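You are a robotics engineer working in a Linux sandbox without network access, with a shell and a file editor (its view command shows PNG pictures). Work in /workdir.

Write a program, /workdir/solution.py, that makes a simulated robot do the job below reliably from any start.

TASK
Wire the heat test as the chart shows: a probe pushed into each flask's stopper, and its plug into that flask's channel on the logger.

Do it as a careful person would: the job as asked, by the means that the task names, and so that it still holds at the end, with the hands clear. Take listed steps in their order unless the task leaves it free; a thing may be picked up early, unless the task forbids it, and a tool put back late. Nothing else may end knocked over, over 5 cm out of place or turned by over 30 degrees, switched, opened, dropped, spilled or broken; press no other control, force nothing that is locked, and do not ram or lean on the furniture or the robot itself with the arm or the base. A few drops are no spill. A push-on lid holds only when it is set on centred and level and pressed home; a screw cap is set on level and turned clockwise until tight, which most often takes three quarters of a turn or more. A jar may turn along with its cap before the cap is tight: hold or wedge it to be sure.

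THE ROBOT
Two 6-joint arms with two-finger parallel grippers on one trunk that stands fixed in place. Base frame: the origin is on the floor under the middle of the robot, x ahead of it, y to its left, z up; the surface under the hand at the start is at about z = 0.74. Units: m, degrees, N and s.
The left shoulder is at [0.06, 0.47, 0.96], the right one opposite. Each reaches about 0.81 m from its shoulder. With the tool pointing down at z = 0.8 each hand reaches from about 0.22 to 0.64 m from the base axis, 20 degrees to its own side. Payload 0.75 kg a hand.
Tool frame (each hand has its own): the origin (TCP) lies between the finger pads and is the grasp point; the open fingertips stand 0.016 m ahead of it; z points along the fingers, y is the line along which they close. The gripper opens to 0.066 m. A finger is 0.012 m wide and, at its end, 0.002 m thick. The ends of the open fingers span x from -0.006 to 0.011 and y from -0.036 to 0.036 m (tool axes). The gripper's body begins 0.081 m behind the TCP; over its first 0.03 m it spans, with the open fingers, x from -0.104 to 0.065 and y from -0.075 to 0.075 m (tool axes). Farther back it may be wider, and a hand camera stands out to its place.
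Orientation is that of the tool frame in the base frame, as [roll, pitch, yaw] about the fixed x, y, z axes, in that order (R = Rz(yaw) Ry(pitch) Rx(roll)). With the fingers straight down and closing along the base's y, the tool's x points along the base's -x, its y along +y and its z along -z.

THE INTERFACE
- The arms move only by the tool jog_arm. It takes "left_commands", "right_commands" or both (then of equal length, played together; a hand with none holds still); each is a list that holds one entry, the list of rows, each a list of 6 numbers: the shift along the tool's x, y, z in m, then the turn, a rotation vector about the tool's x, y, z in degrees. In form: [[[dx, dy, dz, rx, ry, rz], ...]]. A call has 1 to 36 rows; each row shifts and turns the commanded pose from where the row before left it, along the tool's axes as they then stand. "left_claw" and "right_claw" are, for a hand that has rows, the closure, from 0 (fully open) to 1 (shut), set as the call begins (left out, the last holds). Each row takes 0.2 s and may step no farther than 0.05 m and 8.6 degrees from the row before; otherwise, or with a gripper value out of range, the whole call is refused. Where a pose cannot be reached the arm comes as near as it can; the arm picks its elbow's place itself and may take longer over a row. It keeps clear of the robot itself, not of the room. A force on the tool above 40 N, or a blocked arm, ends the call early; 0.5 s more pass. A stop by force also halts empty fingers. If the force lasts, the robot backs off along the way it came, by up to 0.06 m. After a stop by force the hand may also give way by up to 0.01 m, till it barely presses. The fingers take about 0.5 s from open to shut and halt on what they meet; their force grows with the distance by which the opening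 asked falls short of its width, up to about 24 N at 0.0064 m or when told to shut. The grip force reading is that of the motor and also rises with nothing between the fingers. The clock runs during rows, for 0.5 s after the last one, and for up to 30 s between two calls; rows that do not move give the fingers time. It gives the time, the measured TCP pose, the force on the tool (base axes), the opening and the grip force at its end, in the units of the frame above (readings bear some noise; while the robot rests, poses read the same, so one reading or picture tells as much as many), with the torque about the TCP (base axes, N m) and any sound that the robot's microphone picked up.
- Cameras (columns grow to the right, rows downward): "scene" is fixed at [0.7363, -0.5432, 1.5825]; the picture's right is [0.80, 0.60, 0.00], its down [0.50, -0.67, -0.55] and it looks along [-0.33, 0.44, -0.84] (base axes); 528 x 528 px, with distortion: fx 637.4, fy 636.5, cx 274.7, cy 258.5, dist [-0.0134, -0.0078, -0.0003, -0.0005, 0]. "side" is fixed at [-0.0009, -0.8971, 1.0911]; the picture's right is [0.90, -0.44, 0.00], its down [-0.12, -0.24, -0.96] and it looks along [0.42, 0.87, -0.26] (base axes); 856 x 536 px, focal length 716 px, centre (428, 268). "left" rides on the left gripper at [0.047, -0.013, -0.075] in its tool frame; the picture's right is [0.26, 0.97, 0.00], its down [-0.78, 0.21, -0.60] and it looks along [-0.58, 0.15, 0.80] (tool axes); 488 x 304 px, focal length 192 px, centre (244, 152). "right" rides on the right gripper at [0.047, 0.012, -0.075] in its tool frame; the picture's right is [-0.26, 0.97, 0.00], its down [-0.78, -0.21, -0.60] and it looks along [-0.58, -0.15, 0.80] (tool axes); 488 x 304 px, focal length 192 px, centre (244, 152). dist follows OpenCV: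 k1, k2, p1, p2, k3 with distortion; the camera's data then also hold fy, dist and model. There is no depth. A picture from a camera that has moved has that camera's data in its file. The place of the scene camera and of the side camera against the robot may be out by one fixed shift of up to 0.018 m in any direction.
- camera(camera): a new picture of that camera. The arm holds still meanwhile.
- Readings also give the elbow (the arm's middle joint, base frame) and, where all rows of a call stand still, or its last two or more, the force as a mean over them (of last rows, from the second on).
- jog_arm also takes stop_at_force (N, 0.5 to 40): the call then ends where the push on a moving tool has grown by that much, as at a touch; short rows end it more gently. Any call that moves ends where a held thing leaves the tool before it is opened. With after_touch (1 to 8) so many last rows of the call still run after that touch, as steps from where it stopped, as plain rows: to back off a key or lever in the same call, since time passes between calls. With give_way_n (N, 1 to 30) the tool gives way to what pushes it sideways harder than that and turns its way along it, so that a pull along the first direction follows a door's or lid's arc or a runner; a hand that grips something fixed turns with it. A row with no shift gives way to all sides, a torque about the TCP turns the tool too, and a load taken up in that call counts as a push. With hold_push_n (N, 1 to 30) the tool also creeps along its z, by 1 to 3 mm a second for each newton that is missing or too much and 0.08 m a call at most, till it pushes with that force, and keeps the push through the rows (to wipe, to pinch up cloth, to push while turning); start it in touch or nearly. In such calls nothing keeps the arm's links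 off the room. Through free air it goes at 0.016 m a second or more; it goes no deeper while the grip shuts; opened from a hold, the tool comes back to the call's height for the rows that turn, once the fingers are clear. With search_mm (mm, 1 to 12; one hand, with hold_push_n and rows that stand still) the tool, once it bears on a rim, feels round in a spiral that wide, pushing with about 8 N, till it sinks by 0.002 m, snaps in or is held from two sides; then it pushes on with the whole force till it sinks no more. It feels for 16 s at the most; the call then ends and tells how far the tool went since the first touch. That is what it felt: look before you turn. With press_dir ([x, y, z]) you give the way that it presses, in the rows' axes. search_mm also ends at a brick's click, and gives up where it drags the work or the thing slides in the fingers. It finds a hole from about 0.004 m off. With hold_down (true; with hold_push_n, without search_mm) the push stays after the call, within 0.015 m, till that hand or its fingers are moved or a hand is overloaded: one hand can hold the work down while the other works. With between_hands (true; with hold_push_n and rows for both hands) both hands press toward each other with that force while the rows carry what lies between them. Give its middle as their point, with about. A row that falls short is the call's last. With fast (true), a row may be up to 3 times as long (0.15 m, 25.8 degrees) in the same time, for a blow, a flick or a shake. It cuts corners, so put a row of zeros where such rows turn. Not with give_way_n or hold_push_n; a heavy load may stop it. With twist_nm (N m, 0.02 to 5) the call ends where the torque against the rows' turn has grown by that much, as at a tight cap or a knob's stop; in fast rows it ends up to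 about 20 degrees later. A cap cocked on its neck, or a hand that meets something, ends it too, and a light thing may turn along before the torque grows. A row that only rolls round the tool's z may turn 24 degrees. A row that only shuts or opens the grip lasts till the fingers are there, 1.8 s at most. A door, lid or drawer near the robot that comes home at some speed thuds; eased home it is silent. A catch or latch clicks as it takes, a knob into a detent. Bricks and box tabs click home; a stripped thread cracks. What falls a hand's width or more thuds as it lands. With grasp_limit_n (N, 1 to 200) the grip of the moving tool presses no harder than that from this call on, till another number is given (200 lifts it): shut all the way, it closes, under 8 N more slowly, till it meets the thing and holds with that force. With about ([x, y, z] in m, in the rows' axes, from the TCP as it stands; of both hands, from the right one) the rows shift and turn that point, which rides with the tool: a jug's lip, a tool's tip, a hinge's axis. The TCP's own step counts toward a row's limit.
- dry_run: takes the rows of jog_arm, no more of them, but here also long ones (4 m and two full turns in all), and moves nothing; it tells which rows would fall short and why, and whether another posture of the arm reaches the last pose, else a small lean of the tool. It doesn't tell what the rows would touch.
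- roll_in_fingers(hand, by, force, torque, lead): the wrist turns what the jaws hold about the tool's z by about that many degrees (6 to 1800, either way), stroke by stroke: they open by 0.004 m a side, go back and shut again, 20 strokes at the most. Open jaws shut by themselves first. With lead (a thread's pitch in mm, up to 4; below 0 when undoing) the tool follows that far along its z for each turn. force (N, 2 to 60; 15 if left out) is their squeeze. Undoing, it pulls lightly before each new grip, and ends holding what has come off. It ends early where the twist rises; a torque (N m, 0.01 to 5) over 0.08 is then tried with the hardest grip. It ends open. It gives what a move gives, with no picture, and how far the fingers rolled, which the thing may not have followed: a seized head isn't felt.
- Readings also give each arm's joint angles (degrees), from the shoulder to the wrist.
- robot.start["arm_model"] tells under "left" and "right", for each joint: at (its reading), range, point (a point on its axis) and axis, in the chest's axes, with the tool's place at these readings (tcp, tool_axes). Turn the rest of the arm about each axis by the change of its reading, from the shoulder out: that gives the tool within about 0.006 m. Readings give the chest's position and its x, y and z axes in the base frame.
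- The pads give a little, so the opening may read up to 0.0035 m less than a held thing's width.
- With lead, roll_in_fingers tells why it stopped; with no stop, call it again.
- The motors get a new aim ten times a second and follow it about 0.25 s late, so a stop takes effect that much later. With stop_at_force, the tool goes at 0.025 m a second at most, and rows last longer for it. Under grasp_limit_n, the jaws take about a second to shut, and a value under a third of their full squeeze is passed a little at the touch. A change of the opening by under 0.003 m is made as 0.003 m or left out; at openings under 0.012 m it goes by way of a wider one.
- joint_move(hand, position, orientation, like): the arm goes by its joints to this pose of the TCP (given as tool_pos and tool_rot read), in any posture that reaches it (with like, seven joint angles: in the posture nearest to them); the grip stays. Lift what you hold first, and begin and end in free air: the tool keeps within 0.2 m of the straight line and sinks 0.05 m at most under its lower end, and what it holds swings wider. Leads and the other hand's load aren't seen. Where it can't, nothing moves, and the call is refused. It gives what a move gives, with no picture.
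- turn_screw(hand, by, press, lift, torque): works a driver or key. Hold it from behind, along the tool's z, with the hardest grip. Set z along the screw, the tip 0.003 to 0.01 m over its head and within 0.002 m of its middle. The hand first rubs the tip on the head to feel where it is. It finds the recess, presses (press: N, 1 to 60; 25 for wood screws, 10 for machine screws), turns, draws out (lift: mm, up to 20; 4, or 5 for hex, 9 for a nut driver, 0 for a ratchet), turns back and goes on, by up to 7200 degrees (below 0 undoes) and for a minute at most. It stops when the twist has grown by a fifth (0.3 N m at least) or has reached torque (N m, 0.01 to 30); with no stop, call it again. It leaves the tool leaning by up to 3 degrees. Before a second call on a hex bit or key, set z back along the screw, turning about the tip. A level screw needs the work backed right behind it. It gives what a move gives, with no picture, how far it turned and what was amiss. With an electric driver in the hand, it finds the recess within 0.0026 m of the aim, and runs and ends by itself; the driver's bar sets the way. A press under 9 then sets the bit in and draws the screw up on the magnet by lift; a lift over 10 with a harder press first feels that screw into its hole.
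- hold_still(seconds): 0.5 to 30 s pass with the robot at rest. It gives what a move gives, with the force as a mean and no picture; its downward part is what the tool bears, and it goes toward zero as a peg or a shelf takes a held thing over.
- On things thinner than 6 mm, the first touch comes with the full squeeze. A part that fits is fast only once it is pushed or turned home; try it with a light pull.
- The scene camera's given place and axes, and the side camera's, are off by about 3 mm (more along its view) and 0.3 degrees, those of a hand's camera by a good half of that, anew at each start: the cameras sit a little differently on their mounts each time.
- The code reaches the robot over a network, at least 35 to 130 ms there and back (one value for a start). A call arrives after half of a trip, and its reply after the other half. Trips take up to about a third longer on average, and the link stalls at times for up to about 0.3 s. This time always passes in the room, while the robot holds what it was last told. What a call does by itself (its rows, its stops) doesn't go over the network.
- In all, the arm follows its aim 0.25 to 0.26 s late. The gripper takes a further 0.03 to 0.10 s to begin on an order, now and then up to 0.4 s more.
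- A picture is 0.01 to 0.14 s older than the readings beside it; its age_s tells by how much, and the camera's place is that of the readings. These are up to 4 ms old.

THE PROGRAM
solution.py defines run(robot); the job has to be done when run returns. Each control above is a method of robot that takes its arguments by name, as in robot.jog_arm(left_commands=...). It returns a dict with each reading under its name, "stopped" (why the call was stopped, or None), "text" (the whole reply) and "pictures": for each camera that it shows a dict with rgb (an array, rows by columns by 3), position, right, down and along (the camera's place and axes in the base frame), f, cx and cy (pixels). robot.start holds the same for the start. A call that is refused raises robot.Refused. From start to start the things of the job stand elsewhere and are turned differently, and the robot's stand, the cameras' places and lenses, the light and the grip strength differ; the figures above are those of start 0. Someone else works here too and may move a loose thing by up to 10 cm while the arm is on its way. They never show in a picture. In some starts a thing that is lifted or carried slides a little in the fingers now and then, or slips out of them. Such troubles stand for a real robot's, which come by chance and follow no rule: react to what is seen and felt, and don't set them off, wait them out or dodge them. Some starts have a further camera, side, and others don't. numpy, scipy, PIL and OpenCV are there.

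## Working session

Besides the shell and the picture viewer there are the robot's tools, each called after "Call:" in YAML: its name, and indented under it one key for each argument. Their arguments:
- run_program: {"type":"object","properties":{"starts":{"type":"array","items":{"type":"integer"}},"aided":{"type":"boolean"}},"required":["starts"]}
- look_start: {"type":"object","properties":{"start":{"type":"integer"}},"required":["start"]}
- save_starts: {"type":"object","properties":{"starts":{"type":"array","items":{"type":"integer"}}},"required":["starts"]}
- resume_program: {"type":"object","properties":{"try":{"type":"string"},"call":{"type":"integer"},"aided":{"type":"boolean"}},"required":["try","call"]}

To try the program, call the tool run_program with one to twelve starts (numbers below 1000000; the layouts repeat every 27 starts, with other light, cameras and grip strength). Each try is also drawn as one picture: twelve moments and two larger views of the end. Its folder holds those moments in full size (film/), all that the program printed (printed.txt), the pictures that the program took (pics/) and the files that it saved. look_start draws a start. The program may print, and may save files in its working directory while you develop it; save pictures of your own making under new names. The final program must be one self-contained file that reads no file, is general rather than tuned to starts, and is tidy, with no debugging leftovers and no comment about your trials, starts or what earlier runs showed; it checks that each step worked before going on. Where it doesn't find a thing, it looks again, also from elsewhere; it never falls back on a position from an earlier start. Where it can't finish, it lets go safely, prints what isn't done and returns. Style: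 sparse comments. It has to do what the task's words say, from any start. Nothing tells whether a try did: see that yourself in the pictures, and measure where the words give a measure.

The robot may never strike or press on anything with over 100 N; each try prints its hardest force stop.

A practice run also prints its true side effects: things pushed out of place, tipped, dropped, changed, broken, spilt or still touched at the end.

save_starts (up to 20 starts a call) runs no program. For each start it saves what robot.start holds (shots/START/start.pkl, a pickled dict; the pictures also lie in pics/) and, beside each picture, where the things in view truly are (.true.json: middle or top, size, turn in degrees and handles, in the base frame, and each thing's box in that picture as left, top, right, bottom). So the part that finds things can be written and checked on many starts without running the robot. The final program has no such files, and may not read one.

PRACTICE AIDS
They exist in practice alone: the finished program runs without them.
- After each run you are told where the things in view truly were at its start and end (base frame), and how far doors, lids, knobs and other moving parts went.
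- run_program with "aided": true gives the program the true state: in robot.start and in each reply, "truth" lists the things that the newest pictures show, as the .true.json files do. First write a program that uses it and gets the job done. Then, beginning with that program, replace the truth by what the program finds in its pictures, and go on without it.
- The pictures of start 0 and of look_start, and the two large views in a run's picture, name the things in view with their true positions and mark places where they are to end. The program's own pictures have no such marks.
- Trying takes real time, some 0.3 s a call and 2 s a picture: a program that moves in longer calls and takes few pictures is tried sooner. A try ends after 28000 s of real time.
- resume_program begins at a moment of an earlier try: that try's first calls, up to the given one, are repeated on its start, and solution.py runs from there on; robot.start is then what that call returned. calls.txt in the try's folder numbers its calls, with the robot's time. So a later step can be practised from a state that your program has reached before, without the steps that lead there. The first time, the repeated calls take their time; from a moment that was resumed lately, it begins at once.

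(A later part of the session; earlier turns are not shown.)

```bash
cd /workdir && cat src/f_grasp.py src/g_fit.py
```

```text
Grasp = namedtuple('Grasp', 'tilt bank skew depth')
Hold = namedtuple('Hold', 'front axis')
WORK_TILT = 41 * DEG
GAPE = 0.027
SETBACK = 0.0145
MM = 4  # samples in a millimetre of a strip


def grasp_pose(kind, centre, axis, grasp):
    """The tool pose for a grasp, with the camera on the side of the tip; also where the part then lies in the hand."""
    tilt, bank, skew, depth = (np.asarray(v, float) for v in grasp)
    R = aimed(np.arctan2(axis[..., 1], axis[..., 0]) + np.pi + skew, -tilt, bank)
    along = np.stack([np.cos(tilt), 0 * tilt, np.sin(tilt)], -1)
    share = ramp(tilt, 0, 25 * DEG)[..., None]
    pinch = 0.016 * Z + (0.002 - 0.006 * share) * X - depth[..., None] * np.cross(along, Y)
    setback = kind.body / 2 + share * (SETBACK - kind.body / 2)
    T = pose(centre + axis * (kind.body / 2 - setback) - (R @ pinch[..., None])[..., 0], R)
    return T, Hold(pinch + setback * along, along)


def peering(arm, T, height):
    """A pose above a grasp from which the camera sees the part between the fingers."""
    return backed_off(T, height) @ pose(-0.1 * arm.sign * height * Y)


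def part_points(kind, front, axis):
    return front + np.linspace(-kind.body - BOOT, kind.pin, 9)[:, None] * axis


def grasp_choices(working):
    """Grasps that suit the insertion, or any that will do to shift a part; best first."""
    tilts, banks, skews = ((41, 45, 38), (0, 8, 15, 21), (0, 6)) if working else (
        (-20, 0, 20, 35), (0, 10, 20, 28, 35), (0, 12, 24))
    rows = np.array([(t, b * i, s * j) for t in tilts for b in banks for s in skews
                     for i in (1, -1)[:1 + (b > 0)] for j in (1, -1)[:1 + (s > 0)]], float)
    cost = abs(rows - [tilts[0] if working else 15, 0, 0]) @ [1.5 if working else 0.3, 1.2, 1]
    tilt, bank, skew = np.radians(rows[np.argsort(cost)]).T
    depth = np.minimum((RADIUS - 0.0095 * np.sin(abs(bank))) / np.cos(bank), 0.0055)
    return Grasp(tilt, bank, skew, depth), np.sort(cost)


def plan_grasp(room, arm, kind, part, others, working):
    """The cheapest grasp that is in reach and free of collision, with its cost; None if there is none."""
    grasps, cost = grasp_choices(working)
    T, _ = grasp_pose(kind, part.centre, part.axis, grasps)
    q, above = arm.solve(T), arm.solve(peering(arm, T, 0.05))
    slack = np.minimum(arm.kin.room(q), arm.kin.room(above))
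    ok = np.flatnonzero(slack > 4 * DEG)
    if not len(ok):
        return None
    gap = np.minimum(*(room.clearance(arm, joints[ok], GAPE, alone=True) for joints in (q, above)))
    cost = cost[ok] + 2000 * np.maximum(0.012 - gap, 0) + np.maximum(12 - slack[ok] / DEG, 0)
    hand = apply(T[ok], np.vstack([finger_points(GAPE), BODY]))
    for other in others:
        near = rod_distance(hand, other.centre - 0.018 * other.axis, other.centre + 0.018 * other.axis, RADIUS).min(1)
        cost += 4000 * np.maximum(0.002 - near, 0)
    cost[gap < 0.0045] = np.inf
    best = cost.argmin()
    return (Grasp(*(v[ok[best]] for v in grasps)), cost[best]) if np.isfinite(cost[best]) else None


def plan_place(room, arm, kind, part, others, grasp, tether):
    """Where to lay a held part, near its old place, so that it is easy to take for the insertion."""
    x, y, angle = (v.ravel() for v in np.meshgrid(
        np.arange(0.24, 0.5, 0.02), np.arange(0.08, 0.53, 0.02), np.radians(np.arange(15, 121, 15))))
    centre, axis = np.c_[x, arm.sign * y, np.full(len(x), room.table + RADIUS)], heading(arm.sign * angle)
    spine = centre[:, None] + np.linspace(-0.04, kind.body / 2 + kind.pin, 6)[:, None] * axis[:, None]
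    cost = length(centre - part.centre) + 0.06 * length(axis - part.axis) + 10 * np.maximum(0.02 - room.distance(spine).min(1), 0)
    things = np.vstack([room.clutter] + [part_points(kind, p.centre + p.axis * kind.body / 2, p.axis) for p in others])
    if len(things):
        cost += 10 * np.maximum(0.035 - KDTree(things).query(spine)[0].min(1), 0)
    if tether is not None:
        cost += 10 * np.maximum(length(centre - tether) - 0.52, 0)
    for way in (grasp, Grasp(*(v[0] for v in grasp_choices(True)[0]))):
        T = grasp_pose(kind, centre, axis, way)[0]
        slack = np.minimum(*(arm.kin.room(arm.solve(backed_off(T, up))) for up in (0, 0.05)))
        ok = slack > 4 * DEG
        cost[ok] += np.maximum(12 * DEG - slack[ok], 0) + 40 * np.maximum(
            0.014 - room.clearance(arm, arm.solve(T[ok]), GAPE, alone=True), 0) * (way is not grasp)
        cost[~ok] = np.inf
    return Part(centre[cost.argmin()], axis[cost.argmin()], part.score) if np.isfinite(cost.min()) else part


def window(profile, first, last):
    """Means over a window that runs from first to last samples ahead, along the first axis."""
    return np.roll(ndimage.uniform_filter1d(profile, last - first + 1, 0), -((first + last + 1) // 2), 0)


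def part_strip(shots, kind, hold):
    """Points of the tool frame along and across a part, and how each picture shows them."""
    strip = sheet(hold.front - (kind.body + 0.04) * hold.axis - 0.012 * Y, hold.axis, Y,
                  (kind.body + kind.pin + 0.07, 0.0241), 0.001 / MM)
    rgb = np.stack([shot.sample(apply(shot.tool, strip)) for shot in shots], 2)
    tone = ndimage.gaussian_filter(np.sqrt(rgb), (1, 1, 0, 0))
    return strip, rgb, tone, np.median(length(window(tone, 1, MM) - window(tone, -MM, -1)), -1)


def rear_rim(kind, rgb, tone, step):
    """Row and lane of a strip at which the black boot meets the body."""
    light = ndimage.uniform_filter1d(np.median(tone.max(-1), -1), 2 * MM, 1)
    cable = ndimage.maximum_filter1d(np.median(orange(rgb), -1), 3 * MM, 1)
    rim = np.minimum(window(light, MM, 5 * MM), window(light, 1, MM)) - np.maximum(
        window(light, -MM, -1), window(light, -9 * MM, -MM))
    rim = rim * (0.3 + window(cable, -17 * MM, -14 * MM))
    rim = ndimage.uniform_filter1d(rim, 5 * MM, 1)[22 * MM:58 * MM, 8 * MM:16 * MM]
    if rim.max() < 1:
        raise Trouble(f'the {kind.name} is not seen between the fingers')
    row, lane = np.add(np.unravel_index(rim.argmax(), rim.shape), (22 * MM, 8 * MM))
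    return row - MM + step[row - MM:row + MM, lane - MM:lane + MM + 1].mean(1).argmax(), lane


def rear_shift(shot, kind, hold):
    """How far a part's rear end lies behind where the hold puts it."""
    return 0.04 - rear_rim(kind, *part_strip([shot], kind, hold)[1:])[0] / MM / 1000


def along_pin(shots, kind, hold):
    """The hold, shifted and swung sideways to where the pictures show the pin."""
    strip, _, tone, _ = part_strip(shots, kind, hold)
    ridge = np.minimum(*(length(tone - np.roll(tone, k * 3 * MM, 1)) for k in (-1, 1)))
    ridge = ndimage.uniform_filter1d(np.minimum(ridge, 3).mean(-1), 2 * MM, 1)
    offset, slope, ahead = np.meshgrid(np.linspace(-2, 2, 17), np.linspace(-0.2, 0.2, 41), np.linspace(0.25, 0.85, 40) * kind.pin * 1000)
    lanes = 12 + offset + slope * (ahead + SETBACK * 1000)
    score = ndimage.map_coordinates(ridge, [(kind.body * 1000 + 40 + ahead) * MM, lanes * MM], order=1).mean(-1)
    best = (score - 0.1 * offset[..., 0] ** 2 - 10 * slope[..., 0] ** 2).argmax()
    offset, slope = offset[..., 0].flat[best] / 1000, slope[..., 0].flat[best]
    debug('pin', round(offset * 1e3, 1), round(slope / DEG, 1), round(score.flat[best], 2))
    return Hold(hold.front + (offset + slope * SETBACK) * Y, unit(hold.axis + slope * Y))


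def landmarks(shots, kind, hold):
    """Points of the tool frame in line with a held part's rear rim, front rim and tip; and whether the tip was plain."""
    strip, rgb, tone, step = part_strip(shots, kind, hold)
    row, lane = rear_rim(kind, rgb, tone, step)
    first = row + round((kind.body * 1000 - 2) * MM)
    shoulders = step[first:first + 9 * MM][:, lane + np.r_[-4 * MM:-3 * MM + 1, 3 * MM:4 * MM + 1]]
    front = first + shoulders.mean(1).argmax()
    shaft, ahead = window(tone, -4 * MM, -MM), window(tone, 2, 2 * MM)
    sides = [np.roll(shaft, k * 3 * MM, 1) for k in (-1, 1)]
    end = np.min([length(shaft - other) for other in sides + [ahead]], 0) + length(window(tone, -MM, -1) - window(tone, 1, MM))
    end = np.median(end - np.mean([length(side - ahead) for side in sides], 0), -1)
    end = ndimage.gaussian_filter(end, (0.5, 2)) * np.exp(-(np.linspace(-12, 12, end.shape[1]) / 3) ** 2)
    first = front + round(kind.pin * 600 * MM)
    end = end[first:first + round(kind.pin * 700 * MM)]
    tip = tuple(np.add(np.unravel_index(end.argmax(), end.shape), (first, 0)))
    debug('marks', np.round(np.array([(row, lane), (front, lane), tip]) / MM - [kind.body * 1000 + 40, 12], 2).tolist(), round(end.max(), 1))
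    return np.array([strip[row, lane], strip[front, lane], strip[tip]]), end.max() > 3.3


def measure_hold(shots, kind, hold):
    """Where the held part lies in the hand, starting from where it was thought to be; and whether its tip was seen."""
    eye, hold = shots[0].arm.eye()[:3, 3], along_pin(shots, kind, hold)
    marks, tip_seen = landmarks(shots, kind, hold)
    ways = np.array([hold.axis, Y, np.cross(Y, hold.axis)])

    def moved(x):
        axis = rotation(x[3] * Y) @ unit(hold.axis + x[4] * Y)
        return Hold(hold.front + x[:3] @ ways + SETBACK * (axis - hold.axis), axis)

    def misses(x, doubt):
        front, axis = moved(x)
        up = np.cross(Y, axis)
        points = np.array([front - (kind.body + 0.0003) * axis + 0.0072 * up, front + 0.0061 * up,
                           front + (kind.pin - 0.0003) * axis])
        off = np.cross(unit(points - eye), unit(marks - eye)) / [[0.02, 0.003, 0.02], [0.02, 0.005, 0.02], [doubt] * 3]
        return np.r_[off.ravel(), x / [0.004, 0.001, 0.0012, 4 * DEG, 2 * DEG]]

    with_tip, without = (least_squares(misses, np.zeros(5), x_scale=[0.001] * 3 + [0.02] * 2, args=[doubt])
                         for doubt in (0.002, 1))
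    tip_seen = tip_seen and with_tip.cost < without.cost + 6
    debug('hold', (with_tip.x[:3] * 1e3).round(1), (with_tip.x[3:] / DEG).round(1), round(with_tip.cost, 1), round(without.cost, 1), tip_seen)
    return moved((with_tip if tip_seen else without).x), tip_seen


def stands_proud(shot, kind, spot):
    """How much higher than home a part stands in the opening at a spot."""
    into_hand = inverse(shot.tool)
    return rear_shift(shot, kind, Hold(apply(into_hand, spot), into_hand[:3, :3] @ -Z))


def upright(yaw, hold):
    """The hand's orientation that points a held part straight down."""
    R = aimed(yaw, np.arctan2(hold.axis[0], hold.axis[2]))
    return rotation(np.cross(R @ hold.axis, -Z)) @ R


class Fitting:
    """Puts the part that an arm holds into the opening at a spot."""

    def __init__(self, room, arm, kind, hold, spot):
        self.room, self.arm, self.kind, self.spot = room, arm, kind, spot
        self.sag = arm.sag()
        yaws = np.radians(np.arange(-60, 61, 5))
        R = np.array([upright(yaw, hold) for yaw in yaws])
        high, low = (arm.solve(placed(hold.front, spot + up * Z, R)) for up in (kind.pin + 0.02, 0.008))
        slack = np.minimum(arm.kin.room(high), arm.kin.room(low)) / DEG
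        ok = np.flatnonzero(slack > 2)
        if not len(ok):
            raise Trouble(f'the opening for a {kind.name} is out of reach')
        gap = room.clearance(arm, low[ok], GAPE, alone=True)
        self.yaw = yaws[ok[(np.minimum(slack[ok], 25) - 0.2 * abs(yaws[ok] / DEG) + 3000 * np.minimum(gap, 0.008)).argmax()]]
        self.ahead, self.aside = heading(self.yaw), heading(self.yaw + arm.sign * np.pi / 2)
        self.take(hold)
        debug('yaw', round(self.yaw / DEG), 'slack', slack[yaws == self.yaw].round(), 'gap', gap[yaws[ok] == self.yaw])

    def take(self, hold):
        self.hold, self.tip, self.R = hold, hold.front + self.kind.pin * hold.axis, upright(self.yaw, hold)
        if not 0.007 < (hold.front - [-0.004, 0, 0.016]) @ hold.axis < self.kind.body - 0.006:
            raise Trouble(f'a {self.kind.name} has slid in the fingers')

    def where(self):
        return apply(self.arm.tool(), self.tip)

    def local(self, v):
        return (np.array([self.ahead, self.aside, Z]) @ v * 1e3).round(1)

    def at(self, place):
        return placed(self.tip, place, self.R)

    def swing_over(self, other_end):
        """Carry the part high, with its lead drawn out, so that the slack falls on the side of the other end."""
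        room, arm, start = self.room, self.arm, self.where()
        load = part_points(self.kind, *self.hold)
        for share, yaws in ((0.5, (60, 40, 20, 0)), (1, (30, 15, 0, -15))):
            place = start + share * (self.spot - 0.03 * X - start)
            place[2] = room.table + np.sqrt(np.clip(0.45 ** 2 - length((place - other_end)[:2]) ** 2, 0.1 ** 2, 0.3 ** 2))
            T = placed(self.tip, place, np.array([upright(yaw, self.hold) for yaw in np.radians(yaws)]))
            T = T[arm.kin.room(arm.solve(T)) > 6 * DEG]
            T = T[room.clearance(arm, arm.solve(T), arm.width, load, alone=True) > 0.025] if len(T) else T
            debug('swing', len(T), place.round(2))
            if len(T):
                room.travel(arm, T[0], load)

    def line_up(self, tether, short):
        """Hold the tip before plain ground beside the opening and measure both; None if the tip is in doubt."""
        shots, tip = [], self.tip
        sight = self.R @ unit(self.tip - self.arm.eye()[:3, 3])
        aside = np.sign(self.kind.beside) * (self.kind.opening[0] * 1.7 + 0.006) * self.aside
        for side, back in ((1, 0.05), (-0.9, 0.04), (1, 0.03)):
            T = self.at(self.spot + side * aside - back * sight - short * self.kind.pin * self.ahead)
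            if not shots:
                self.room.travel(self.arm, T, part_points(self.kind, *self.hold), tether)
            self.arm.glide(T)
            shots.append(self.arm.shoot())
        hold, tip_seen = measure_hold(shots, self.kind, self.hold)
        self.take(hold)
        seen = [(shot, find_spot(shot, self.spot, self.kind.opening, 0.009, 3)) for shot in shots]
        debug('spots', [None if s is None else ((s - self.spot) * 1e3).round(1).tolist()[:2] for _, s in seen])
        debug('lead on it', lead_on(self, shots))
        seen = [(shot.origin, unit(spot - shot.origin)) for shot, spot in seen if spot is not None]
        if len(seen) < 2:
            raise Astray(f'the opening for a {self.kind.name} is not where it was')
        if tip_seen and length(self.tip - tip) < 0.006:
            return np.median([origin + ray * (ray @ (self.spot - origin)) for origin, ray in seen], 0)

    def press(self, axis, force, by):
        """Step down while bearing on the tip with a force; returns how far it sank."""
        arm, start = self.arm, self.where()
        T = self.at(np.r_[(start + axis)[:2] / 2, start[2] - by])
        arm.move(arm.solve(T), 0.006, self.sag + arm.sag_under(self.tip, force))
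        return (start - self.where())[2]

    def tap(self, place, floor):
        """Let the tip down on a place; True if it goes on to the floor instead of bearing."""
        self.arm.glide(self.at(place + 0.008 * Z))
        self.arm.settle(self.at(place + 0.005 * Z), self.tip, 0.0015, 2)
        self.sag, pressed = self.arm.sag(), 0
        while pressed < (0.005 if self.arm.force[2] > 5 else 0.01) and self.where()[2] > floor:
            height = self.where()[2] - 0.0018
            self.arm.glide(self.at(np.r_[place[:2], height]), 0.004)
            pressed = max(0, pressed + self.where()[2] - height)
        debug('tap', self.local(self.where() - place), self.arm.force)
        return self.where()[2] <= floor

    def lift_off(self):
        self.arm.relax(self.sag)
        self.arm.glide(self.at(self.where() + 0.005 * Z))

    def find_mouth(self, spot):
        """Touch down beside the opening, and see from there where the tip has to go; None if the part has shifted."""
        if self.tap(spot + self.kind.beside * self.aside - 0.06 * self.kind.pin * self.ahead, spot[2] - 0.008):
            self.lift_off()
            return None
        level, shot = self.where()[2], self.arm.shoot()
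        self.lift_off()
        sight = unit(spot - shot.origin)
        mouth = find_spot(shot, spot + sight * (level - spot[2]) / sight[2], self.kind.opening, 0.005, 3)
        shift = rear_shift(shot, self.kind, self.hold)
        debug('mouth', None if mouth is None else self.local(mouth - spot), 'shift', round(shift * 1e3, 1))
        return mouth if abs(shift) < 0.0015 else None

    def feel_for(self, mouth):
        """Tap where the opening is likeliest, ruling out each place that bears; True once the tip is in."""
        spring = 0.025 * self.kind.pin * unit((self.arm.kin.shoulder - mouth) * [1, 1, 0])
        points, floor = level_sheet(mouth, 0.006, 0.00025), mouth[2] - self.kind.play
        chance = np.exp(-(length(points - mouth - spring) / 0.0018) ** 2)
        for _ in range(6):
            place = points.reshape(-1, 3)[ndimage.gaussian_filter(chance, 3).argmax()]
            self.tap(place, floor)
            for force in (5, 6, 7, 8):
                if floor < self.where()[2] < mouth[2] - 0.0006:
                    self.press(self.where(), -force * Z, self.kind.play / 2)
                    debug('  chamfer', self.local(self.where() - mouth))
            debug('  aim', self.local(place - mouth), 'at', self.local(self.where() - mouth))
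            if self.where()[2] <= floor:
                self.spot = place
                return True
            chance *= 1 - 0.85 * np.exp(-(length((points - (place + self.where()) / 2)[..., :2]) / 0.0011) ** 4)
            self.lift_off()
        return False

    def enter(self, tether):
        """Get the tip into the opening, whose place is then known."""
        for short in (0.12, 0.12, 0.02, 0.22, 0.12):
            spot = self.line_up(tether, short)
            mouth = None if spot is None else self.find_mouth(spot)
            if mouth is not None and self.feel_for(mouth):
                return
        raise Trouble(f'a {self.kind.name} did not find its opening')

    def push(self):
        """Push straight down, rocking the part when it sticks; True if it snapped home."""
        force, sunk, snapped = 3, 0.002, False
        for step in range(70):
            rock = 0.4 * max(force - 7, 0) * heading(self.yaw + np.pi + 2.4 * step)
            sunk = self.press(self.spot, rock - force * Z, np.clip(1.5 * sunk, 0.001, 0.005))
            force = max(0, force + 3 - 1200 * sunk)
            short = self.where()[2] - self.spot[2] + self.kind.pin
            debug('  push', self.local(self.where() - self.spot), self.arm.force, round(force), (rotation_vector(self.arm.tool()[:3, :3] @ self.R.T) / DEG).round(1), self.arm.snapped)
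            if length((self.where() - self.spot)[:2]) > 0.008:
                self.lift_off()
                raise Trouble(f'a {self.kind.name} went past its opening')
            if snapped or short < -0.005 or force > (17 if short < 0.001 else 27) or length(self.arm.force) > 32:
                break
            snapped = self.arm.snapped
        return snapped or self.arm.snapped

    def let_go(self):
        """Open the fingers and draw them back from around the standing part."""
        self.arm.relax(self.sag)
        self.arm.jaws(GAPE)
        self.arm.glide(shifted(self.arm.tool(), 0.004 * Z - 0.03 * self.ahead))
        self.arm.glide(shifted(self.arm.tool(), 0.01 * Z - 0.04 * self.ahead), 0.02)

    def seat(self):
        """Push the part home and let go; take a new grip and push again while it stands proud."""
        snapped, before = False, np.inf
        for _ in range(4):
            snapped |= self.push()
            self.let_go()
            self.arm.jaws(self.arm.OPENING)
            proud = stands_proud(self.arm.shoot(), self.kind, self.spot)
            debug('seat', snapped, round(proud * 1e3, 1))
            if proud < 0.0015 or (snapped and before - 0.001 < proud < 0.004):
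                return True
            before = proud
            T = self.at(self.spot + (proud - self.kind.pin) * Z)
            self.arm.jaws(GAPE)
            self.arm.glide(shifted(T, 0.002 * Z - 0.025 * self.ahead))
            self.arm.glide(T)
            self.arm.settle(T, self.hold.front, 0.001)
            self.sag = self.arm.sag()
            self.arm.jaws(0)
        self.let_go()
        return False
```

```bash
cd /workdir && cat src/h_loose.py src/i_job.py
```

```text
class Loose:
    """The parts of one kind that still lie on the table, each under a number that stays with it."""

    def __init__(self, room, kind, arm):
        self.room, self.kind, self.arm = room, kind, arm
        self.parts, self.seen = {}, set()
        self.missed = np.zeros(3)

    def note(self, shots, count):
        """Number the parts that these pictures show, and keep numbers for those still to be found."""
        centre = np.array([0.38, 0.32 * self.arm.sign, self.room.table + RADIUS])
        parts = distinct([part for shot in shots if shot.arm is self.arm for part in self.find(shot, centre, (0.22, 0.32))])
        self.parts = dict(enumerate((parts + [Part(centre, self.arm.sign * Y, 0)] * count)[:count]))

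    def others(self, number):
        return [part for n, part in self.parts.items() if n != number]

    def plan(self, number, working):
        return plan_grasp(self.room, self.arm, self.kind, self.parts[number], self.others(number), working)

    def find(self, shot, centre, half):
        parts = find_parts(shot, self.kind, np.r_[centre[:2], self.room.table + RADIUS], half)
        return [part for part in parts if part.score > 0.25 and self.room.distance(part.centre + 0.02 * Z) > 0]

    def look(self, arm, points, used, found):
        """Take one more picture of some of these points; returns those that it could not show."""
        T, shown = self.room.viewpoint(arm, points, used)
        if not shown.any():
            return points[:0]
        if arm.width < arm.OPENING - 0.005:
            arm.jaws(arm.OPENING)
        self.room.travel(arm, T)
        shot = arm.shoot()
        used.append(shot.origin)
        found[:] = distinct(found + self.find(shot, shot.origin, 0.28))
        return points[~shown]

    def match(self, found):
        """Give the found parts their numbers, so that as few as possible have moved."""
        if not found:
            return {}
        numbers = list(self.parts)
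        cost = [[np.sqrt(length(old.centre - new.centre) + 0.02 * length(old.axis - new.axis) + 0.002) - 0.01 * new.score
                 for new in found] for old in self.parts.values()]
        return {numbers[i]: found[j] for i, j in zip(*linear_sum_assignment(cost))}

    def scan(self, wanted):
        """Bring the places up to date, searching ever wider until the wanted parts are seen; returns the numbers seen."""
        found, used = [], []
        points = np.array([part.centre for part in self.parts.values()])
        while len(points) and len(found) < len(self.parts):
            points = self.look(self.arm, points, used, found)
        moved = [(self.parts[n].centre, part.centre) for n, part in self.match(found).items()]
        moved = [old for old, new in moved if length(new - old) > 0.05]
        if moved:
            self.look(self.arm, np.array(moved), used, found)
        for reach, looks in ((0.0, 2), (0.12, 4), (0.35, 8), (1.0, 12)):
            missing = [number for number in self.parts if number not in self.match(found)]
            if not missing or (reach > 0.12 and not set(missing) & set(wanted)):
                break
            centres = np.array([self.parts[number].centre for number in missing])
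            grid = sheet([0.2, -0.62, centres[0, 2]], X, Y, (0.56, 1.25), 0.05).reshape(-1, 3)
            points = np.vstack([centres, grid[(length(grid[:, None] - centres).min(1) < reach) & (self.room.distance(grid) > 0)]])
            for _ in range(looks):
                if len(points) and len(found) < len(self.parts):
                    points = self.look(self.arm, points, used, found)
        seen = self.match(found)
        debug('scan', self.kind.name, len(used), 'looks;', {n: ((seen[n].centre - p.centre)[:2] * 1e3).round().tolist() if n in seen else None for n, p in self.parts.items()}, len(found))
        self.parts.update(seen)
        self.seen = set(seen)
        return self.seen


# x, y, z, yaw, tilt and bank of the left hand; the right one mirrors them.
SURVEY = [(0.30, 0.20, 1.05, 0, -10, 0), (0.40, 0.16, 1.04, -30, -15, 0), (0.42, 0.14, 1.00, -15, 20, 0),
          (0.34, 0.20, 1.00, 10, 35, 0), (0.42, 0.30, 1.08, -35, 30, 0), (0.36, 0.36, 1.12, -40, 0, -20),
          (0.42, 0.40, 1.02, 0, -15, 0), (0.28, 0.40, 1.00, 20, -20, 0), (0.30, 0.30, 0.98, -70, -35, 0),
          (0.38, 0.26, 1.00, -90, -45, 0), (0.36, 0.18, 1.06, -90, -20, 20), (0.30, 0.14, 1.10, -45, 5, 15)]


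def sweep(arm, offset):
    """Pictures of the table from many sides."""
    arm.jaws(arm.OPENING)
    shots = [arm.shoot()]
    for x, y, z, yaw, tilt, bank in SURVEY:
        R = aimed(arm.sign * yaw * DEG, tilt * DEG, arm.sign * bank * DEG)
        q = arm.solve(pose(np.add([x, y, z], offset) * [1, arm.sign, 1], R))
        if arm.kin.room(q) > -4 * DEG:
            arm.move(q, 0.035)
            shots.append(arm.shoot())
    return shots


def attempt(step, *args):
    """Run a step that the job can do without."""
    try:
        step(*args)
    except Trouble as trouble:
        print(f'Going on although {trouble}.')


class Job:
    def __init__(self, robot):
        self.arms = self.left, self.right = [Arm(robot, side) for side in ('left', 'right')]
        self.room = Room(self.arms)
        self.probes = self.plugs = self.held = None
        self.wiring = []
        self.partner = {}
        self.plugged = {}
        self.undone = []

    def survey(self):
        """Calibrate both arms, find the logger, the flasks and the leads, and read the chart."""
        for arm in self.arms:
            arm.move(arm.solve(parked(arm)), 0.035)
        for offset in ((0, 0, 0), (0.015, -0.03, 0.01), (-0.02, 0.03, 0.015), (0, -0.06, 0.02)):
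            self.room, shots = Room(self.arms), []
            for arm in self.arms:
                shots += sweep(arm, offset)
                self.room.park(arm)
            try:
                return self.understand(shots)
            except Trouble as trouble:
                print(f'Looking again: {trouble}.')
        raise Trouble('the bench could not be made out')

    def understand(self, shots):
        room, points = self.room, calibrate(self.arms, shots)
        room.sockets = find_sockets(shots, np.array([0.52, -0.08, room.table + LOGGER_HEIGHT]), (0.17, 0.42))
        if room.sockets is None:
            raise Trouble('the logger was not found')
        room.table = np.median(room.sockets[:, 2]) - LOGGER_HEIGHT
        holes = find_flasks(shots, np.array([0.54, 0.22, room.table + FLASK_HEIGHT]), (0.16, 0.36))
        room.holes = sorted(holes, key=lambda hole: length(hole - room.sockets[0]))
        room.chart = find_chart(points, room.logger_frame())
        room.clutter = find_clutter(shots, room.table)
        self.wiring = read_chart(shots, room)
        self.probes, self.plugs = Loose(room, PROBE, self.left), Loose(room, PLUG, self.right)
        for loose in (self.probes, self.plugs):
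            loose.note(shots, len(self.wiring))
        debug('table', room.table, 'wiring', np.array(self.wiring).T.tolist(), [[p.centre[:2].round(3).tolist() for p in l.parts.values()] for l in (self.probes, self.plugs)])

    def pinch(self, loose, number, grasp):
        """Come down on a part, looking again on the way, shut the fingers on it and lift it a little."""
        arm, kind = loose.arm, loose.kind

        def above(height):
            part = loose.parts[number]
            return peering(arm, grasp_pose(kind, part.centre, part.axis, grasp)[0], height)

        def look_again():
            old = loose.parts[number]
            near = [part for part in loose.find(arm.shoot(), old.centre, 0.012) if part.axis @ old.axis > 0.95]
            if not near:
                if length(old.centre - loose.missed) < 0.006:
                    return
                loose.missed = old.centre
                raise Trouble(f'a {kind.name} is not where it was')
            debug('refind', ((near[0].centre - old.centre) * 1e3).round(1), round(np.cross(old.axis, near[0].axis)[2] / DEG, 1), round(near[0].score, 1))
            loose.parts[number] = near[0]

        debug('== grasp', kind.name, number, loose.parts[number].centre[:2], loose.parts[number].axis[:2].round(2), (np.array(grasp[:3]) / DEG).round())
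        hold = grasp_pose(kind, Z, X, grasp)[1]
        arm.jaws(GAPE)
        self.room.travel(arm, above(0.05))
        look_again()
        arm.glide(above(0.022))
        look_again()
        arm.glide(above(0.005))
        arm.settle(above(0), hold.front, 0.0015)
        debug('down', ((apply(arm.tool(), hold.front) - apply(above(0), hold.front)) * 1e3).round(1))
        self.held = loose, number, grasp
        arm.jaws(0)
        debug('width', arm.width)
        if not arm.holds():
            raise Trouble(f'the fingers did not close on a {kind.name} alone')
        arm.glide(backed_off(arm.tool(), 0.02))
        return hold

    def tether(self, loose, number):
        """Where the other end of a probe's lead is fixed."""
        for socket, probe in self.plugged.items():
            if loose is self.probes and probe == number:
                return self.room.sockets[socket] + 0.05 * Z

    def lay_down(self):
        """Put the held part on a free place where it is easy to take."""
        (loose, number, grasp), room = self.held, self.room
        arm, kind, tether = loose.arm, loose.kind, self.tether(loose, number)
        part = plan_place(room, arm, kind, loose.parts[number], loose.others(number), grasp, tether)
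        debug('lay down', kind.name, number, part.centre[:2], part.axis[:2].round(2))
        T, hold = grasp_pose(kind, part.centre, part.axis, grasp)
        room.travel(arm, backed_off(T, 0.035), part_points(kind, *hold), tether)
        loose.parts[number] = part
        arm.glide(backed_off(T, 0.012))
        arm.glide(shifted(T, 0.002 * Z), 0.004)
        self.release(arm)

    def release(self, arm):
        self.held = None
        arm.jaws(max(GAPE, arm.width + 0.005) if arm.width < 0.05 else arm.OPENING)
        if self.room.table + 0.05 > arm.tool()[2, 3]:
            arm.glide(backed_off(arm.tool(), 0.04))

    def take(self, loose, number):
        """Pick a part up for its insertion; one that lies awkwardly is first laid elsewhere."""
        if number not in loose.scan([number]):
            raise Trouble(f'a {loose.kind.name} was not found')
        fine, rough = loose.plan(number, True), loose.plan(number, False)
        debug('plans', fine and round(fine[1]), rough and round(rough[1]))
        if rough and (not fine or fine[1] > rough[1] + 25):
            self.pinch(loose, number, rough[0])
            self.lay_down()
            loose.scan([number])
            fine = loose.plan(number, True)
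        if not fine:
            raise Trouble(f'a {loose.kind.name} lies where it cannot be gripped')
        return self.pinch(loose, number, fine[0])

    def tug(self, hold):
        """Draw the held plug along its lead until one probe follows; returns that probe's number."""
        free = [n for n in self.probes.parts if n not in self.partner.values()]
        if len(free) == 1:
            return free[0]
        for _ in range(6):
            before, known = dict(self.probes.parts), self.probes.seen
            away = unit((self.right.tool()[:3, 3] - np.mean([before[n].centre for n in free], 0)) * [0.3, 1, 0])
            self.room.travel(self.right, shifted(self.right.tool(), 0.03 * away), part_points(PLUG, *hold))
            known = known & self.probes.scan(free)
            gone = {n: (self.probes.parts[n].centre - before[n].centre) @ away for n in free}
            first, second = sorted(free, key=gone.get)[::-1][:2]
            if known >= set(free) and 0.009 < gone[first] < 0.05 and gone[second] < 0.4 * gone[first]:
                return first
        raise Trouble('no single probe followed a plug')

    def insert(self, loose, number, hold, spot):
        """Put the held part into the opening at a spot; True if it went home."""
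        arm, kind = loose.arm, loose.kind
        arm.glide(shifted(arm.tool(), 0.04 * Z), 0.015)
        fitting = Fitting(self.room, arm, kind, measure_hold([arm.shoot()], kind, hold)[0], spot)
        if kind is PLUG:
            fitting.swing_over(self.probes.parts[self.partner[number]].centre)
        fitting.enter(self.tether(loose, number))
        self.held = None
        home = fitting.seat()
        self.room.standing.append(spot + (kind.body + BOOT) * Z)
        del loose.parts[number]
        return home

    def plug_in(self, socket):
        plugs = self.plugs
        if len(self.probes.parts) > len(self.partner) + 1:
            self.probes.scan(self.probes.parts)
        plans = {n: plugs.plan(n, True) for n in plugs.parts}
        number = min(plans, key=lambda n: (plans[n][1] if plans[n] else 60) / 200 - plugs.parts[n].centre[0])
        hold = self.take(plugs, number)
        if number not in self.partner:
            self.partner[number] = self.tug(hold)
            debug('partner', self.partner)
        home = self.insert(plugs, number, hold, self.room.sockets[socket])
        self.plugged[socket] = self.partner[number]
        return home

    def probe_in(self, socket, flask):
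        number = self.plugged[socket]
        return self.insert(self.probes, number, self.take(self.probes, number), self.room.holes[flask])

    def free_hands(self):
        """After a mishap, put down or let go of whatever the fingers have."""
        for arm in self.arms:
            if self.held and self.held[0].arm is arm and arm.holds():
                attempt(self.lay_down)
            if arm.width < GAPE + 0.005:
                attempt(self.release, arm)

    def persist(self, what, step, *args):
        """Try a step until it works, and note it if it does not."""
        for _ in range(8):
            try:
                if step(*args):
                    return
                break
            except Trouble as trouble:
                print(f'Trying again with {what}: {trouble}.')
                self.free_hands()
        self.undone.append(what)

    def wire(self):
        for socket, _ in self.wiring:
            self.persist(f'the plug for socket {socket + 1}', self.plug_in, socket)
        attempt(self.room.park, self.right)
        for socket, flask in sorted(self.wiring, key=lambda pair: pair[1]):
            if socket in self.plugged:
                self.persist(f'the probe for socket {socket + 1}', self.probe_in, socket, flask)
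        attempt(self.room.park, self.left)


def run(robot):
    job = Job(robot)
    job.survey()
    job.wire()
    print('Not done: ' + ', '.join(job.undone) + '.' if job.undone else 'All leads are wired as the chart shows.')
```

```bash
cd /workdir && cat src/d_read.py; cat build.py dev/head.py dev/off.py dev/lg.sh dev/res.py dev/pv.py dev/pz.py dev/sub.py; ls runs | tail -20
```

```text
def find_chart(points, logger):
    """Foot and normal of the leaning card behind the logger, from triangulated features."""
    local = apply(inverse(logger), points)
    points = points[(abs(local - [0.22, 0, 0.11]) < [0.18, 0.35, 0.14]).all(1)]
    if len(points) < 40:
        raise Trouble('the chart was not found')
    picks = points[np.random.default_rng(0).integers(len(points), size=(2000, 3))]
    normals = unit(np.cross(picks[:, 1] - picks[:, 0], picks[:, 2] - picks[:, 0]) + 1e-12)
    normals *= -np.sign(normals[:, :1])
    on = abs(points @ normals.T - (picks[:, 0] * normals).sum(1)) < 0.003
    card = points[on[:, (on.sum(0) * (normals[:, 0] < -0.6) * (normals[:, 2] > 0.2)).argmax()]]
    middle = card.mean(0)
    normal = np.linalg.svd(card - middle, full_matrices=False)[2][2]
    normal *= -np.sign(normal[0])
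    down = np.cross(unit(np.cross(Z, normal)), normal)
    return middle + down * (logger[2, 3] - LOGGER_HEIGHT - middle[2]) / down[2], normal


def ink_of(rgb, size):
    """0 on the paper, near 1 on print narrower than size."""
    grey = np.nan_to_num(rgb.max(-1))
    paper = ndimage.uniform_filter(ndimage.grey_closing(grey, size), size // 2)
    return np.clip(1 - grey / (paper + 1), 0, 1)


def glyph(ink, blob):
    """A digit's picture, brought to a standard place and size."""
    ink = ndimage.binary_dilation(blob, iterations=2) * ramp(ink / np.percentile(ink[blob], 85), 0.25, 0.9)
    places = np.dstack(np.mgrid[:ink.shape[0], :ink.shape[1]])
    middle = np.tensordot(ink, places, 2) / ink.sum()
    spread = np.sqrt(np.tensordot(ink, (places - middle) ** 2, 2) / ink.sum())
    grid = np.dstack(np.mgrid[-2.1:2.1:42j, -2.4:2.4:28j]) * spread + middle
    picture = ndimage.map_coordinates(ink, np.moveaxis(grid, -1, 0), order=1)
    return unit((ndimage.gaussian_filter(picture, 1.3) - ndimage.gaussian_filter(picture, 5)).ravel())


def socket_labels(shots, logger, sockets):
    labels = []
    back, right = logger[:3, 0], -logger[:3, 1]
    for socket in sockets:
        ink = ink_of(mosaic(shots, sheet(socket + 0.048 * back - 0.015 * right, -back, right, (0.037, 0.03), 0.0005), 3), 30)
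        blobs, count = ndimage.label(ink > 0.5 * ink[12:-12].max())
        if not count:
            raise Trouble("the logger's labels were not legible")
        labels.append(glyph(ink, blobs == 1 + np.bincount(blobs[12:-12].ravel(), minlength=count + 1)[1:].argmax()))
    return np.array(labels)


def chart_columns(shots, room):
    """For each column of the chart, its large digit and the colour of the flask drawn above it."""
    foot, normal = room.chart
    right = unit(np.cross(Z, normal))
    down = np.cross(right, normal)
    rgb = mosaic(shots, sheet(foot - 0.3 * down - 0.4 * right, down, right, (0.3, 0.8), 0.001), 3, room)
    ink = ink_of(rgb, 24)
    blobs, _ = ndimage.label(ndimage.binary_opening(ink > 0.42, np.ones((2, 2))))
    columns = []
    for k, (rows, cols) in enumerate(ndimage.find_objects(blobs), 1):
        height, width = rows.stop - rows.start, cols.stop - cols.start
        row, col = (rows.start + rows.stop) // 2, (cols.start + cols.stop) // 2
        if not (34 < height < 54 and 10 < width < 36 and 200 < row < 275 and 40 < col < 760):
            continue
        paper = np.median(rgb[row - 70:row - 38, col - 30:col + 30], (0, 1))
        icon = np.median(rgb[row - 145:row - 105, col - 7:col + 8], (0, 1))
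        if (blobs[rows, cols] == k).mean() > 0.35 and paper.min() > 0.75 * paper.max() and np.isfinite(icon).all():
            columns.append((row, glyph(ink, blobs == k), icon / paper))
    line = np.median([row for row, _, _ in columns] or 0)
    return [column[1:] for column in columns if abs(column[0] - line) < 10]


def flask_colour(shots, hole):
    colours = []
    for shot in shots:
        facing = unit((shot.origin - hole) * [1, 1, 0])
        points = hole + FLASK_RADIUS * facing - np.linspace(0.04, 0.09, 6)[:, None] * Z
        if facing[0] < -0.55 and 0.07 < length((shot.origin - hole)[:2]) < 0.4 and shot.sees(points).all():
            colours.append(shot.sample(points))
    if not colours:
        raise Trouble("a flask's colour was not seen")
    return np.median(np.vstack(colours), 0)


def colour_marks(colours):
    colours = np.array(colours) / np.max(colours) + 0.06
    light = np.log(colours.max(1, keepdims=True))
    return np.hstack([colours / colours.sum(1, keepdims=True), 0.15 * (light - light.mean())])


def pair_up(cost):
    """The cheapest column for each row, and how much dearer any other choice would be."""
    rows, columns = linear_sum_assignment(cost)
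    others = []
    for i, j in zip(rows, columns):
        barred = cost.copy()
        barred[i, j] = 1e3
        others.append(barred[linear_sum_assignment(barred)].sum())
    return columns, min(others) - cost[rows, columns].sum()


def read_chart(shots, room):
    """Pairs of a socket's index and the index of the flask that belongs to it."""
    columns = chart_columns(shots, room)
    if len(columns) != len(room.holes) or not columns:
        raise Trouble(f'{len(columns)} entries were seen on the chart, and {len(room.holes)} flasks')
    digits, icons = zip(*columns)
    likeness = np.array(digits) @ socket_labels(shots, room.logger_frame(), room.sockets).T
    sockets, digit_margin = pair_up(1 - likeness)
    flasks, colour_margin = pair_up(length(
        colour_marks(icons)[:, None] - colour_marks([flask_colour(shots, hole) for hole in room.holes])))
    debug('chart', likeness[np.arange(len(sockets)), sockets].round(2), round(digit_margin, 2), round(colour_margin, 2))
    if digit_margin < 0.05 or colour_margin < 0.1:
        raise Trouble('the chart was not clearly legible')
    return sorted(zip(sockets, flasks))
import sys,glob
src=''.join(open(f).read() for f in sorted(glob.glob('/workdir/src/*.py')))
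if __name__=='__main__':
    if sys.argv[1]=='final':
        import re
        src=re.sub(r'^ *debug\(.*\n','',src,flags=re.M)
    else:
        src+='\ndebug=print\n'+(open(sys.argv[2]).read() if len(sys.argv)>2 and sys.argv[2]!='-' else '')+open('/workdir/dev/head.py').read()+'\nRESUME=%r\n'%(sys.argv[3:] or None)
    open('/workdir/solution.py','w').write(src)


import sys, pickle, time, traceback
np.set_printoptions(precision=4, suppress=True, linewidth=200)
class Rec:
    def __init__(s, robot):
        s.r = robot; s.start = robot.start; s.Refused = robot.Refused; s.log = []; s.npic = 0; s.old = []
        if RESUME:
            s.start, log = pickle.load(open('/workdir/runs/%s/rec.pkl' % RESUME[0], 'rb')); s.old = log[:int(RESUME[1])]
    def __getattr__(s, name):
        def call(**kw):
            if len(s.log) < len(s.old):
                entry = s.old[len(s.log)]; assert entry[0] == name, ('replay', len(s.log), entry[0], name); s.log.append(entry)
                if isinstance(entry[2], str): raise s.Refused(entry[2])
                for k, v in kw.items():
                    if k.endswith('commands') and (np.shape(v) != np.shape(entry[1][k]) or abs(np.array(v) - entry[1][k]).max() > 2e-3): print('REPLAY DIFFERS')
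                r = dict(entry[2]); r['pictures'] = {k: {**p, 'rgb': cv2.imdecode(p['rgb'], 1)} for k, p in r['pictures'].items()}
                s.npic += bool(r['pictures']); s.last = r
                return r
            try: r = getattr(s.r, name)(**kw)
            except s.Refused as e:
                s.log.append((name, kw, str(e))); raise
            c = dict(r); c['pictures'] = {k: {**p, 'rgb': cv2.imencode('.png', np.asarray(p['rgb']))[1]} for k, p in (r.get('pictures') or {}).items()}
            s.npic += bool(c['pictures']); s.log.append((name, kw, c)); s.last = r
            return r
        return call
_run = run
def run(robot):
    rec = Rec(robot); old = sys.stdout
    class Out:
        def __init__(s): s.f = open('out.txt', 'w', buffering=1); s.nl = True
        def write(s, t):
            if s.nl and t: s.f.write('[c%d p%d] ' % (len(rec.log), rec.npic))
            s.f.write(t); s.nl = t.endswith('\n') if t else s.nl
        def flush(s): pass
    sys.stdout = Out()
    try: _run(rec)
    except Exception: print(traceback.format_exc())
    finally:
        sys.stdout = old
        pickle.dump((rec.start, rec.log), open('rec.pkl', 'wb'))
        print('\n'.join(l[:130] for l in open('out.txt').read().split('\n') if re.search('] (Trying|Looking|Going|Not done|All leads|Traceback|lay down)', l))[:700])
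import re
def lead_on(self, shots):
    points = level_sheet(self.spot + 0.002 * Z, 0.016, 0.001).reshape(-1, 3)
    rgb = [shot.sample(points) for shot in shots]
    lead = np.min([np.where(shot.sees(points), orange(c) * ramp(c[:, 0] - c[:, 2], 30, 70), 1) for shot, c in zip(shots, rgb)], 0)
    lead = (points - self.spot)[(lead > 0.5) & np.any([shot.sees(points) for shot in shots], 0)] * [1, 1, 0]
    return int((length(lead) < RADIUS).sum()), len(lead)
import sys,glob,pickle,json,time
sys.path.insert(0,'/workdir')
from build import src
exec(compile(src,'/workdir/v/src.py','exec')); open('/workdir/v/src.py','w').write(src)
debug=print
np.set_printoptions(precision=4,suppress=True,linewidth=200)
class End(Exception): pass
class Replay:
    class Refused(Exception): pass
    def __init__(s,d):
        s.dir=glob.glob("/workdir/runs/"+(f"{int(d):03d}_*" if ":" not in str(d) else "%03d_start%s"%(int(d.split(":")[0]),d.split(":")[1])))[0]; s.start,s.log=pickle.load(open(s.dir+'/rec.pkl','rb')); s.i=0; s.npic=0
    def reply(s,i):
        r=s.log[i][2]
        if isinstance(r,str): raise s.Refused(r)
        r=dict(r); r['pictures']={k:{**p,'rgb':cv2.imdecode(p['rgb'],1)} for k,p in r['pictures'].items()}; return r
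    def pics(s): return [(i,k,p) for i,l in enumerate(s.log) if l[0]=='camera' for k,p in s.reply(i)['pictures'].items()]
    def __getattr__(s,name):
        def call(**kw):
            if s.i>=len(s.log) or s.log[s.i][0]!=name: raise End((s.i,name))
            s.i+=1; s.npic+=name=='camera'; s.last=s.reply(s.i-1); return s.last
        return call
def show(ims,cols=3,scale=1,name='a',labels=None):
    ims=[cv2.resize(np.ascontiguousarray(i if i.ndim==3 else np.dstack([i]*3)).clip(0,255).astype('uint8'),None,fx=scale,fy=scale,interpolation=cv2.INTER_CUBIC if scale>1 else cv2.INTER_AREA) for i in ims]
    for k,i in enumerate(ims): cv2.putText(i,str(k if labels is None else labels[k]),(3,i.shape[0]-5),0,0.5,(255,255,0),1)
    H=max(i.shape[0] for i in ims);W=max(i.shape[1] for i in ims)
    ims=[cv2.copyMakeBorder(i,0,H-i.shape[0],0,W-i.shape[1],0) for i in ims]
    while len(ims)%cols: ims.append(ims[0]*0)
    cv2.imwrite(f'/workdir/v/{name}.png',np.vstack([np.hstack(ims[i:i+cols]) for i in range(0,len(ims),cols)])[...,::-1])
def load(d):
    r=Replay(d); arms=[Arm(r,s) for s in('left','right')]; shots=[]
    for i,(name,kw,rep) in enumerate(r.log):
        if name=='camera' and kw['camera'] in('left','right'):
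            a=arms[kw['camera']=='right']; p=r.reply(i)['pictures'][a.side]
            if a.mount is None: a.mount=inverse(a.kin.tool(a.q))@camera_pose(p)
            s=Shot(a,p); s.truth=rep.get('truth'); s.call=i; shots.append(s)
        elif isinstance(rep,dict) and 'left_tool_pos' in rep:
            for a in arms: a.read(rep)
    return r,arms,shots
def grid(x0,x1,y0,y1,z,res):
    Xs,Ys=np.meshgrid(np.arange(x1,x0,-res),np.arange(y1,y0,-res),indexing='ij'); return np.dstack([Xs,Ys,Xs*0+z])
import io,contextlib,os
def loadcal(d):
    r,arms,shots=load(d); f=r.dir+'/cal.pkl'
    if os.path.exists(f):
        for a,c in zip(arms,pickle.load(open(f,'rb'))): a.calibration=c
    else:
        with contextlib.redirect_stdout(io.StringIO()): calibrate(arms,shots[:26])
        pickle.dump([a.calibration for a in arms],open(f,'wb'))
    for s in shots: s.locate()
    return r,arms,shots
#!/bin/bash
# lg.sh RUN:START from to [grep -v pattern]
d=$(printf "runs/%03d_start%s" ${1%%:*} ${1##*:})
grep -v -E "${4:-push|marks|refind| down \[|width|hold |yaw|spots|tap }" /workdir/$d/out.txt | sed 's/  */ /g; s/\.0\b//g; s/-0\b\([],]\)/0\1/g' | awk -F'[c ]' -v a=$2 -v b=$3 '$2>=a&&$2<=b' | cut -c1-${W:-150}
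# res.py RUN : per start summary and jumps of things seen in the truth
import sys,glob,pickle,re,numpy as np
for d in sorted(glob.glob('/workdir/runs/%03d_start*'%int(sys.argv[1])),key=lambda d:int(d.split('start')[1])):
    t=open(d+'/out.txt').read()
    heard=[(i+1,l[2]['heard']) for i,l in enumerate(pickle.load(open(d+'/rec.pkl','rb'))[1]) if isinstance(l[2],dict) and l[2].get('heard') and 'snap'!=str(l[2]['heard']).strip("[]'")]
    print(d.split('_')[1],'aims',t.count(' aim '),'lineups',t.count('spots'),'seats',' '.join(a[0]+b for a,b in re.findall(r'seat (\w+) (\S+)',t)),'leads',[int(a) for a in re.findall(r'lead on it \((\d+)',t) if int(a)>5],'looks',[int(a) for a in re.findall(r'(\d+) looks',t) if int(a)>3],'shift',[float(a) for a in re.findall(r'shift (\S+)',t) if abs(float(a))>1.2],heard)
# pv.py [scale cols] RUN:START/pic ...   (pic numbers as in out.txt)
exec(open('/workdir/dev/off.py').read())
a=sys.argv[1:]; scale,cols=float(a[0]),int(a[1]); ims=[]; R={}; lab=[]
for t in a[2:]:
    if '/' in t: d,t=t.split('/')
    if d not in R: r=Replay(d); R[d]=r,[i for i,l in enumerate(r.log) if l[0]=='camera']
    r,idx=R[d]; ims.append(list(r.reply(idx[int(t)-1])['pictures'].values())[0]['rgb']); lab.append(d+'/'+t)
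show(ims,cols,scale,labels=lab)
# pz.py RUN:START scale cols pics...  upright centre crops
exec(open('/workdir/dev/off.py').read())
r=Replay(sys.argv[1]); idx=[i for i,l in enumerate(r.log) if l[0]=='camera']; ks=list(map(int,sys.argv[4:]))
show([list(r.reply(idx[k-1])['pictures'].values())[0]['rgb'][0:210,110:400][::-1,::-1] for k in ks],int(sys.argv[3]),float(sys.argv[2]),labels=ks)
def sub(f,a,b,n=1):
    s=open('/workdir/src/'+f).read(); assert s.count(a)>=1,(f,a); open('/workdir/src/'+f,'w').write(s.replace(a,b) if n==0 else s.replace(a,b,n))
def between(f,a,b,new):
    s=open('/workdir/src/'+f).read(); i=s.index(a); j=s.index(b,i+len(a)) if b else len(s); open('/workdir/src/'+f,'w').write(s[:i]+new+s[j:])
019_start15
020_start0
020_start10
020_start20
020_start3
021_start20
022_start10
022_start20
022_start3
022_start7
023_start1
023_start11
023_start2
023_start3
023_start4
023_start5
023_start6
023_start7
023_start8
023_start9
```

View /workdir/start0/pics/000_scene.png

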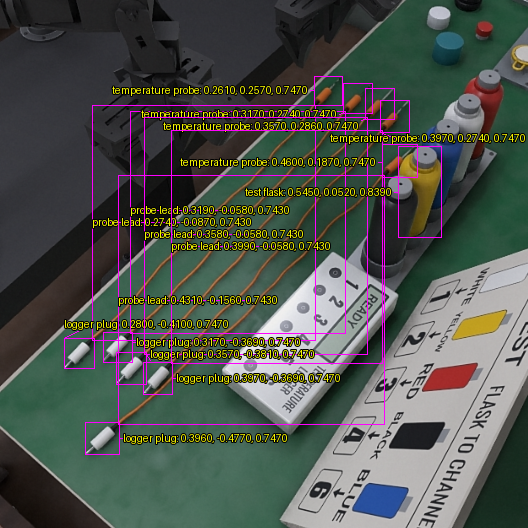

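```bash
cd /workdir && python3 dev/pv.py 1 2 23:3/143 144 23:6/124 125 23:11/123 124 && dev/lg.sh 23:3 745 790 | head -30; dev/lg.sh 23:6 840 870; dev/lg.sh 23:11 645 670; ls runs/023_start3 runs/023_start3/film
```

```text
[c753 p141] seat True 1
[c755 p142] scan probe 1 looks; {3: [0, 0]} 1
[c755 p142] plans None 62
[c755 p142] == grasp probe 3 [0.4989 0.2847] [0.12 0.99] [ 20. 28. -12.]
[c764 p144] Trying again with the probe for socket 3: the left arm was stopped (stopped in row 1 (left hand): the force on the tool passed its limit a
[c770 p145] scan probe 1 looks; {3: [0, -1]} 1
[c770 p145] plans None 62
[c770 p145] == grasp probe 3 [0.4982 0.2847] [0.12 0.99] [ 20. 28. -12.]
[c782 p147] lay down probe 3 [0.44 0.28] [0.26 0.97]
[c790 p148] scan probe 1 looks; {3: [-3, 0]} 1
[c790 p148] == grasp probe 3 [0.4373 0.2801] [0.35 0.94] [41. 0. 0.]
[c845 p122] seat True 0.3
[c847 p123] scan probe 1 looks; {4: [0, 0]} 1
[c847 p123] plans None 67
[c847 p123] == grasp probe 4 [0.4891 0.2934] [0.03 1. ] [ 0. 35. 0.]
[c855 p125] Trying again with the probe for socket 3: the left arm was stopped (stopped in row 2 (left hand): the force on the tool passed its limit a
[c861 p126] scan probe 1 looks; {4: [1, -1]} 1
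[c861 p126] plans None 67
[c861 p126] == grasp probe 4 [0.4894 0.2933] [0.04 1. ] [ 0. 35. 0.]
[c869 p128] Trying again with the probe for socket 3: the left arm was stopped (stopped in row 2 (left hand): the force on the tool passed its limit a
[c648 p121] seat True 0.3
[c650 p122] scan probe 1 looks; {4: [-1, 0]} 1
[c650 p122] plans None 61
[c650 p122] == grasp probe 4 [0.4942 0.2278] [0.01 1. ] [ 0. 35. 0.]
[c659 p124] Trying again with the probe for socket 3: the left arm was stopped (stopped in row 1 (left hand): the force on the tool passed its limit a
[c664 p125] scan probe 1 looks; {4: [1, -2]} 1
[c664 p125] plans None 61
[c664 p125] == grasp probe 4 [0.4942 0.2282] [0.01 1. ] [ 0. 35. 0.]
runs/023_start3:
cal.pkl
calls.txt
film
film.png
out.txt
pics
printed.txt
rec.pkl
solution.py

runs/023_start3/film:
00_0s.png
01_36s.png
02_103s.png
03_136s.png
04_191s.png
05_264s.png
06_378s.png
07_522s.png
08_717s.png
09_840s.png
10_981s.png
11_1099s.png
```

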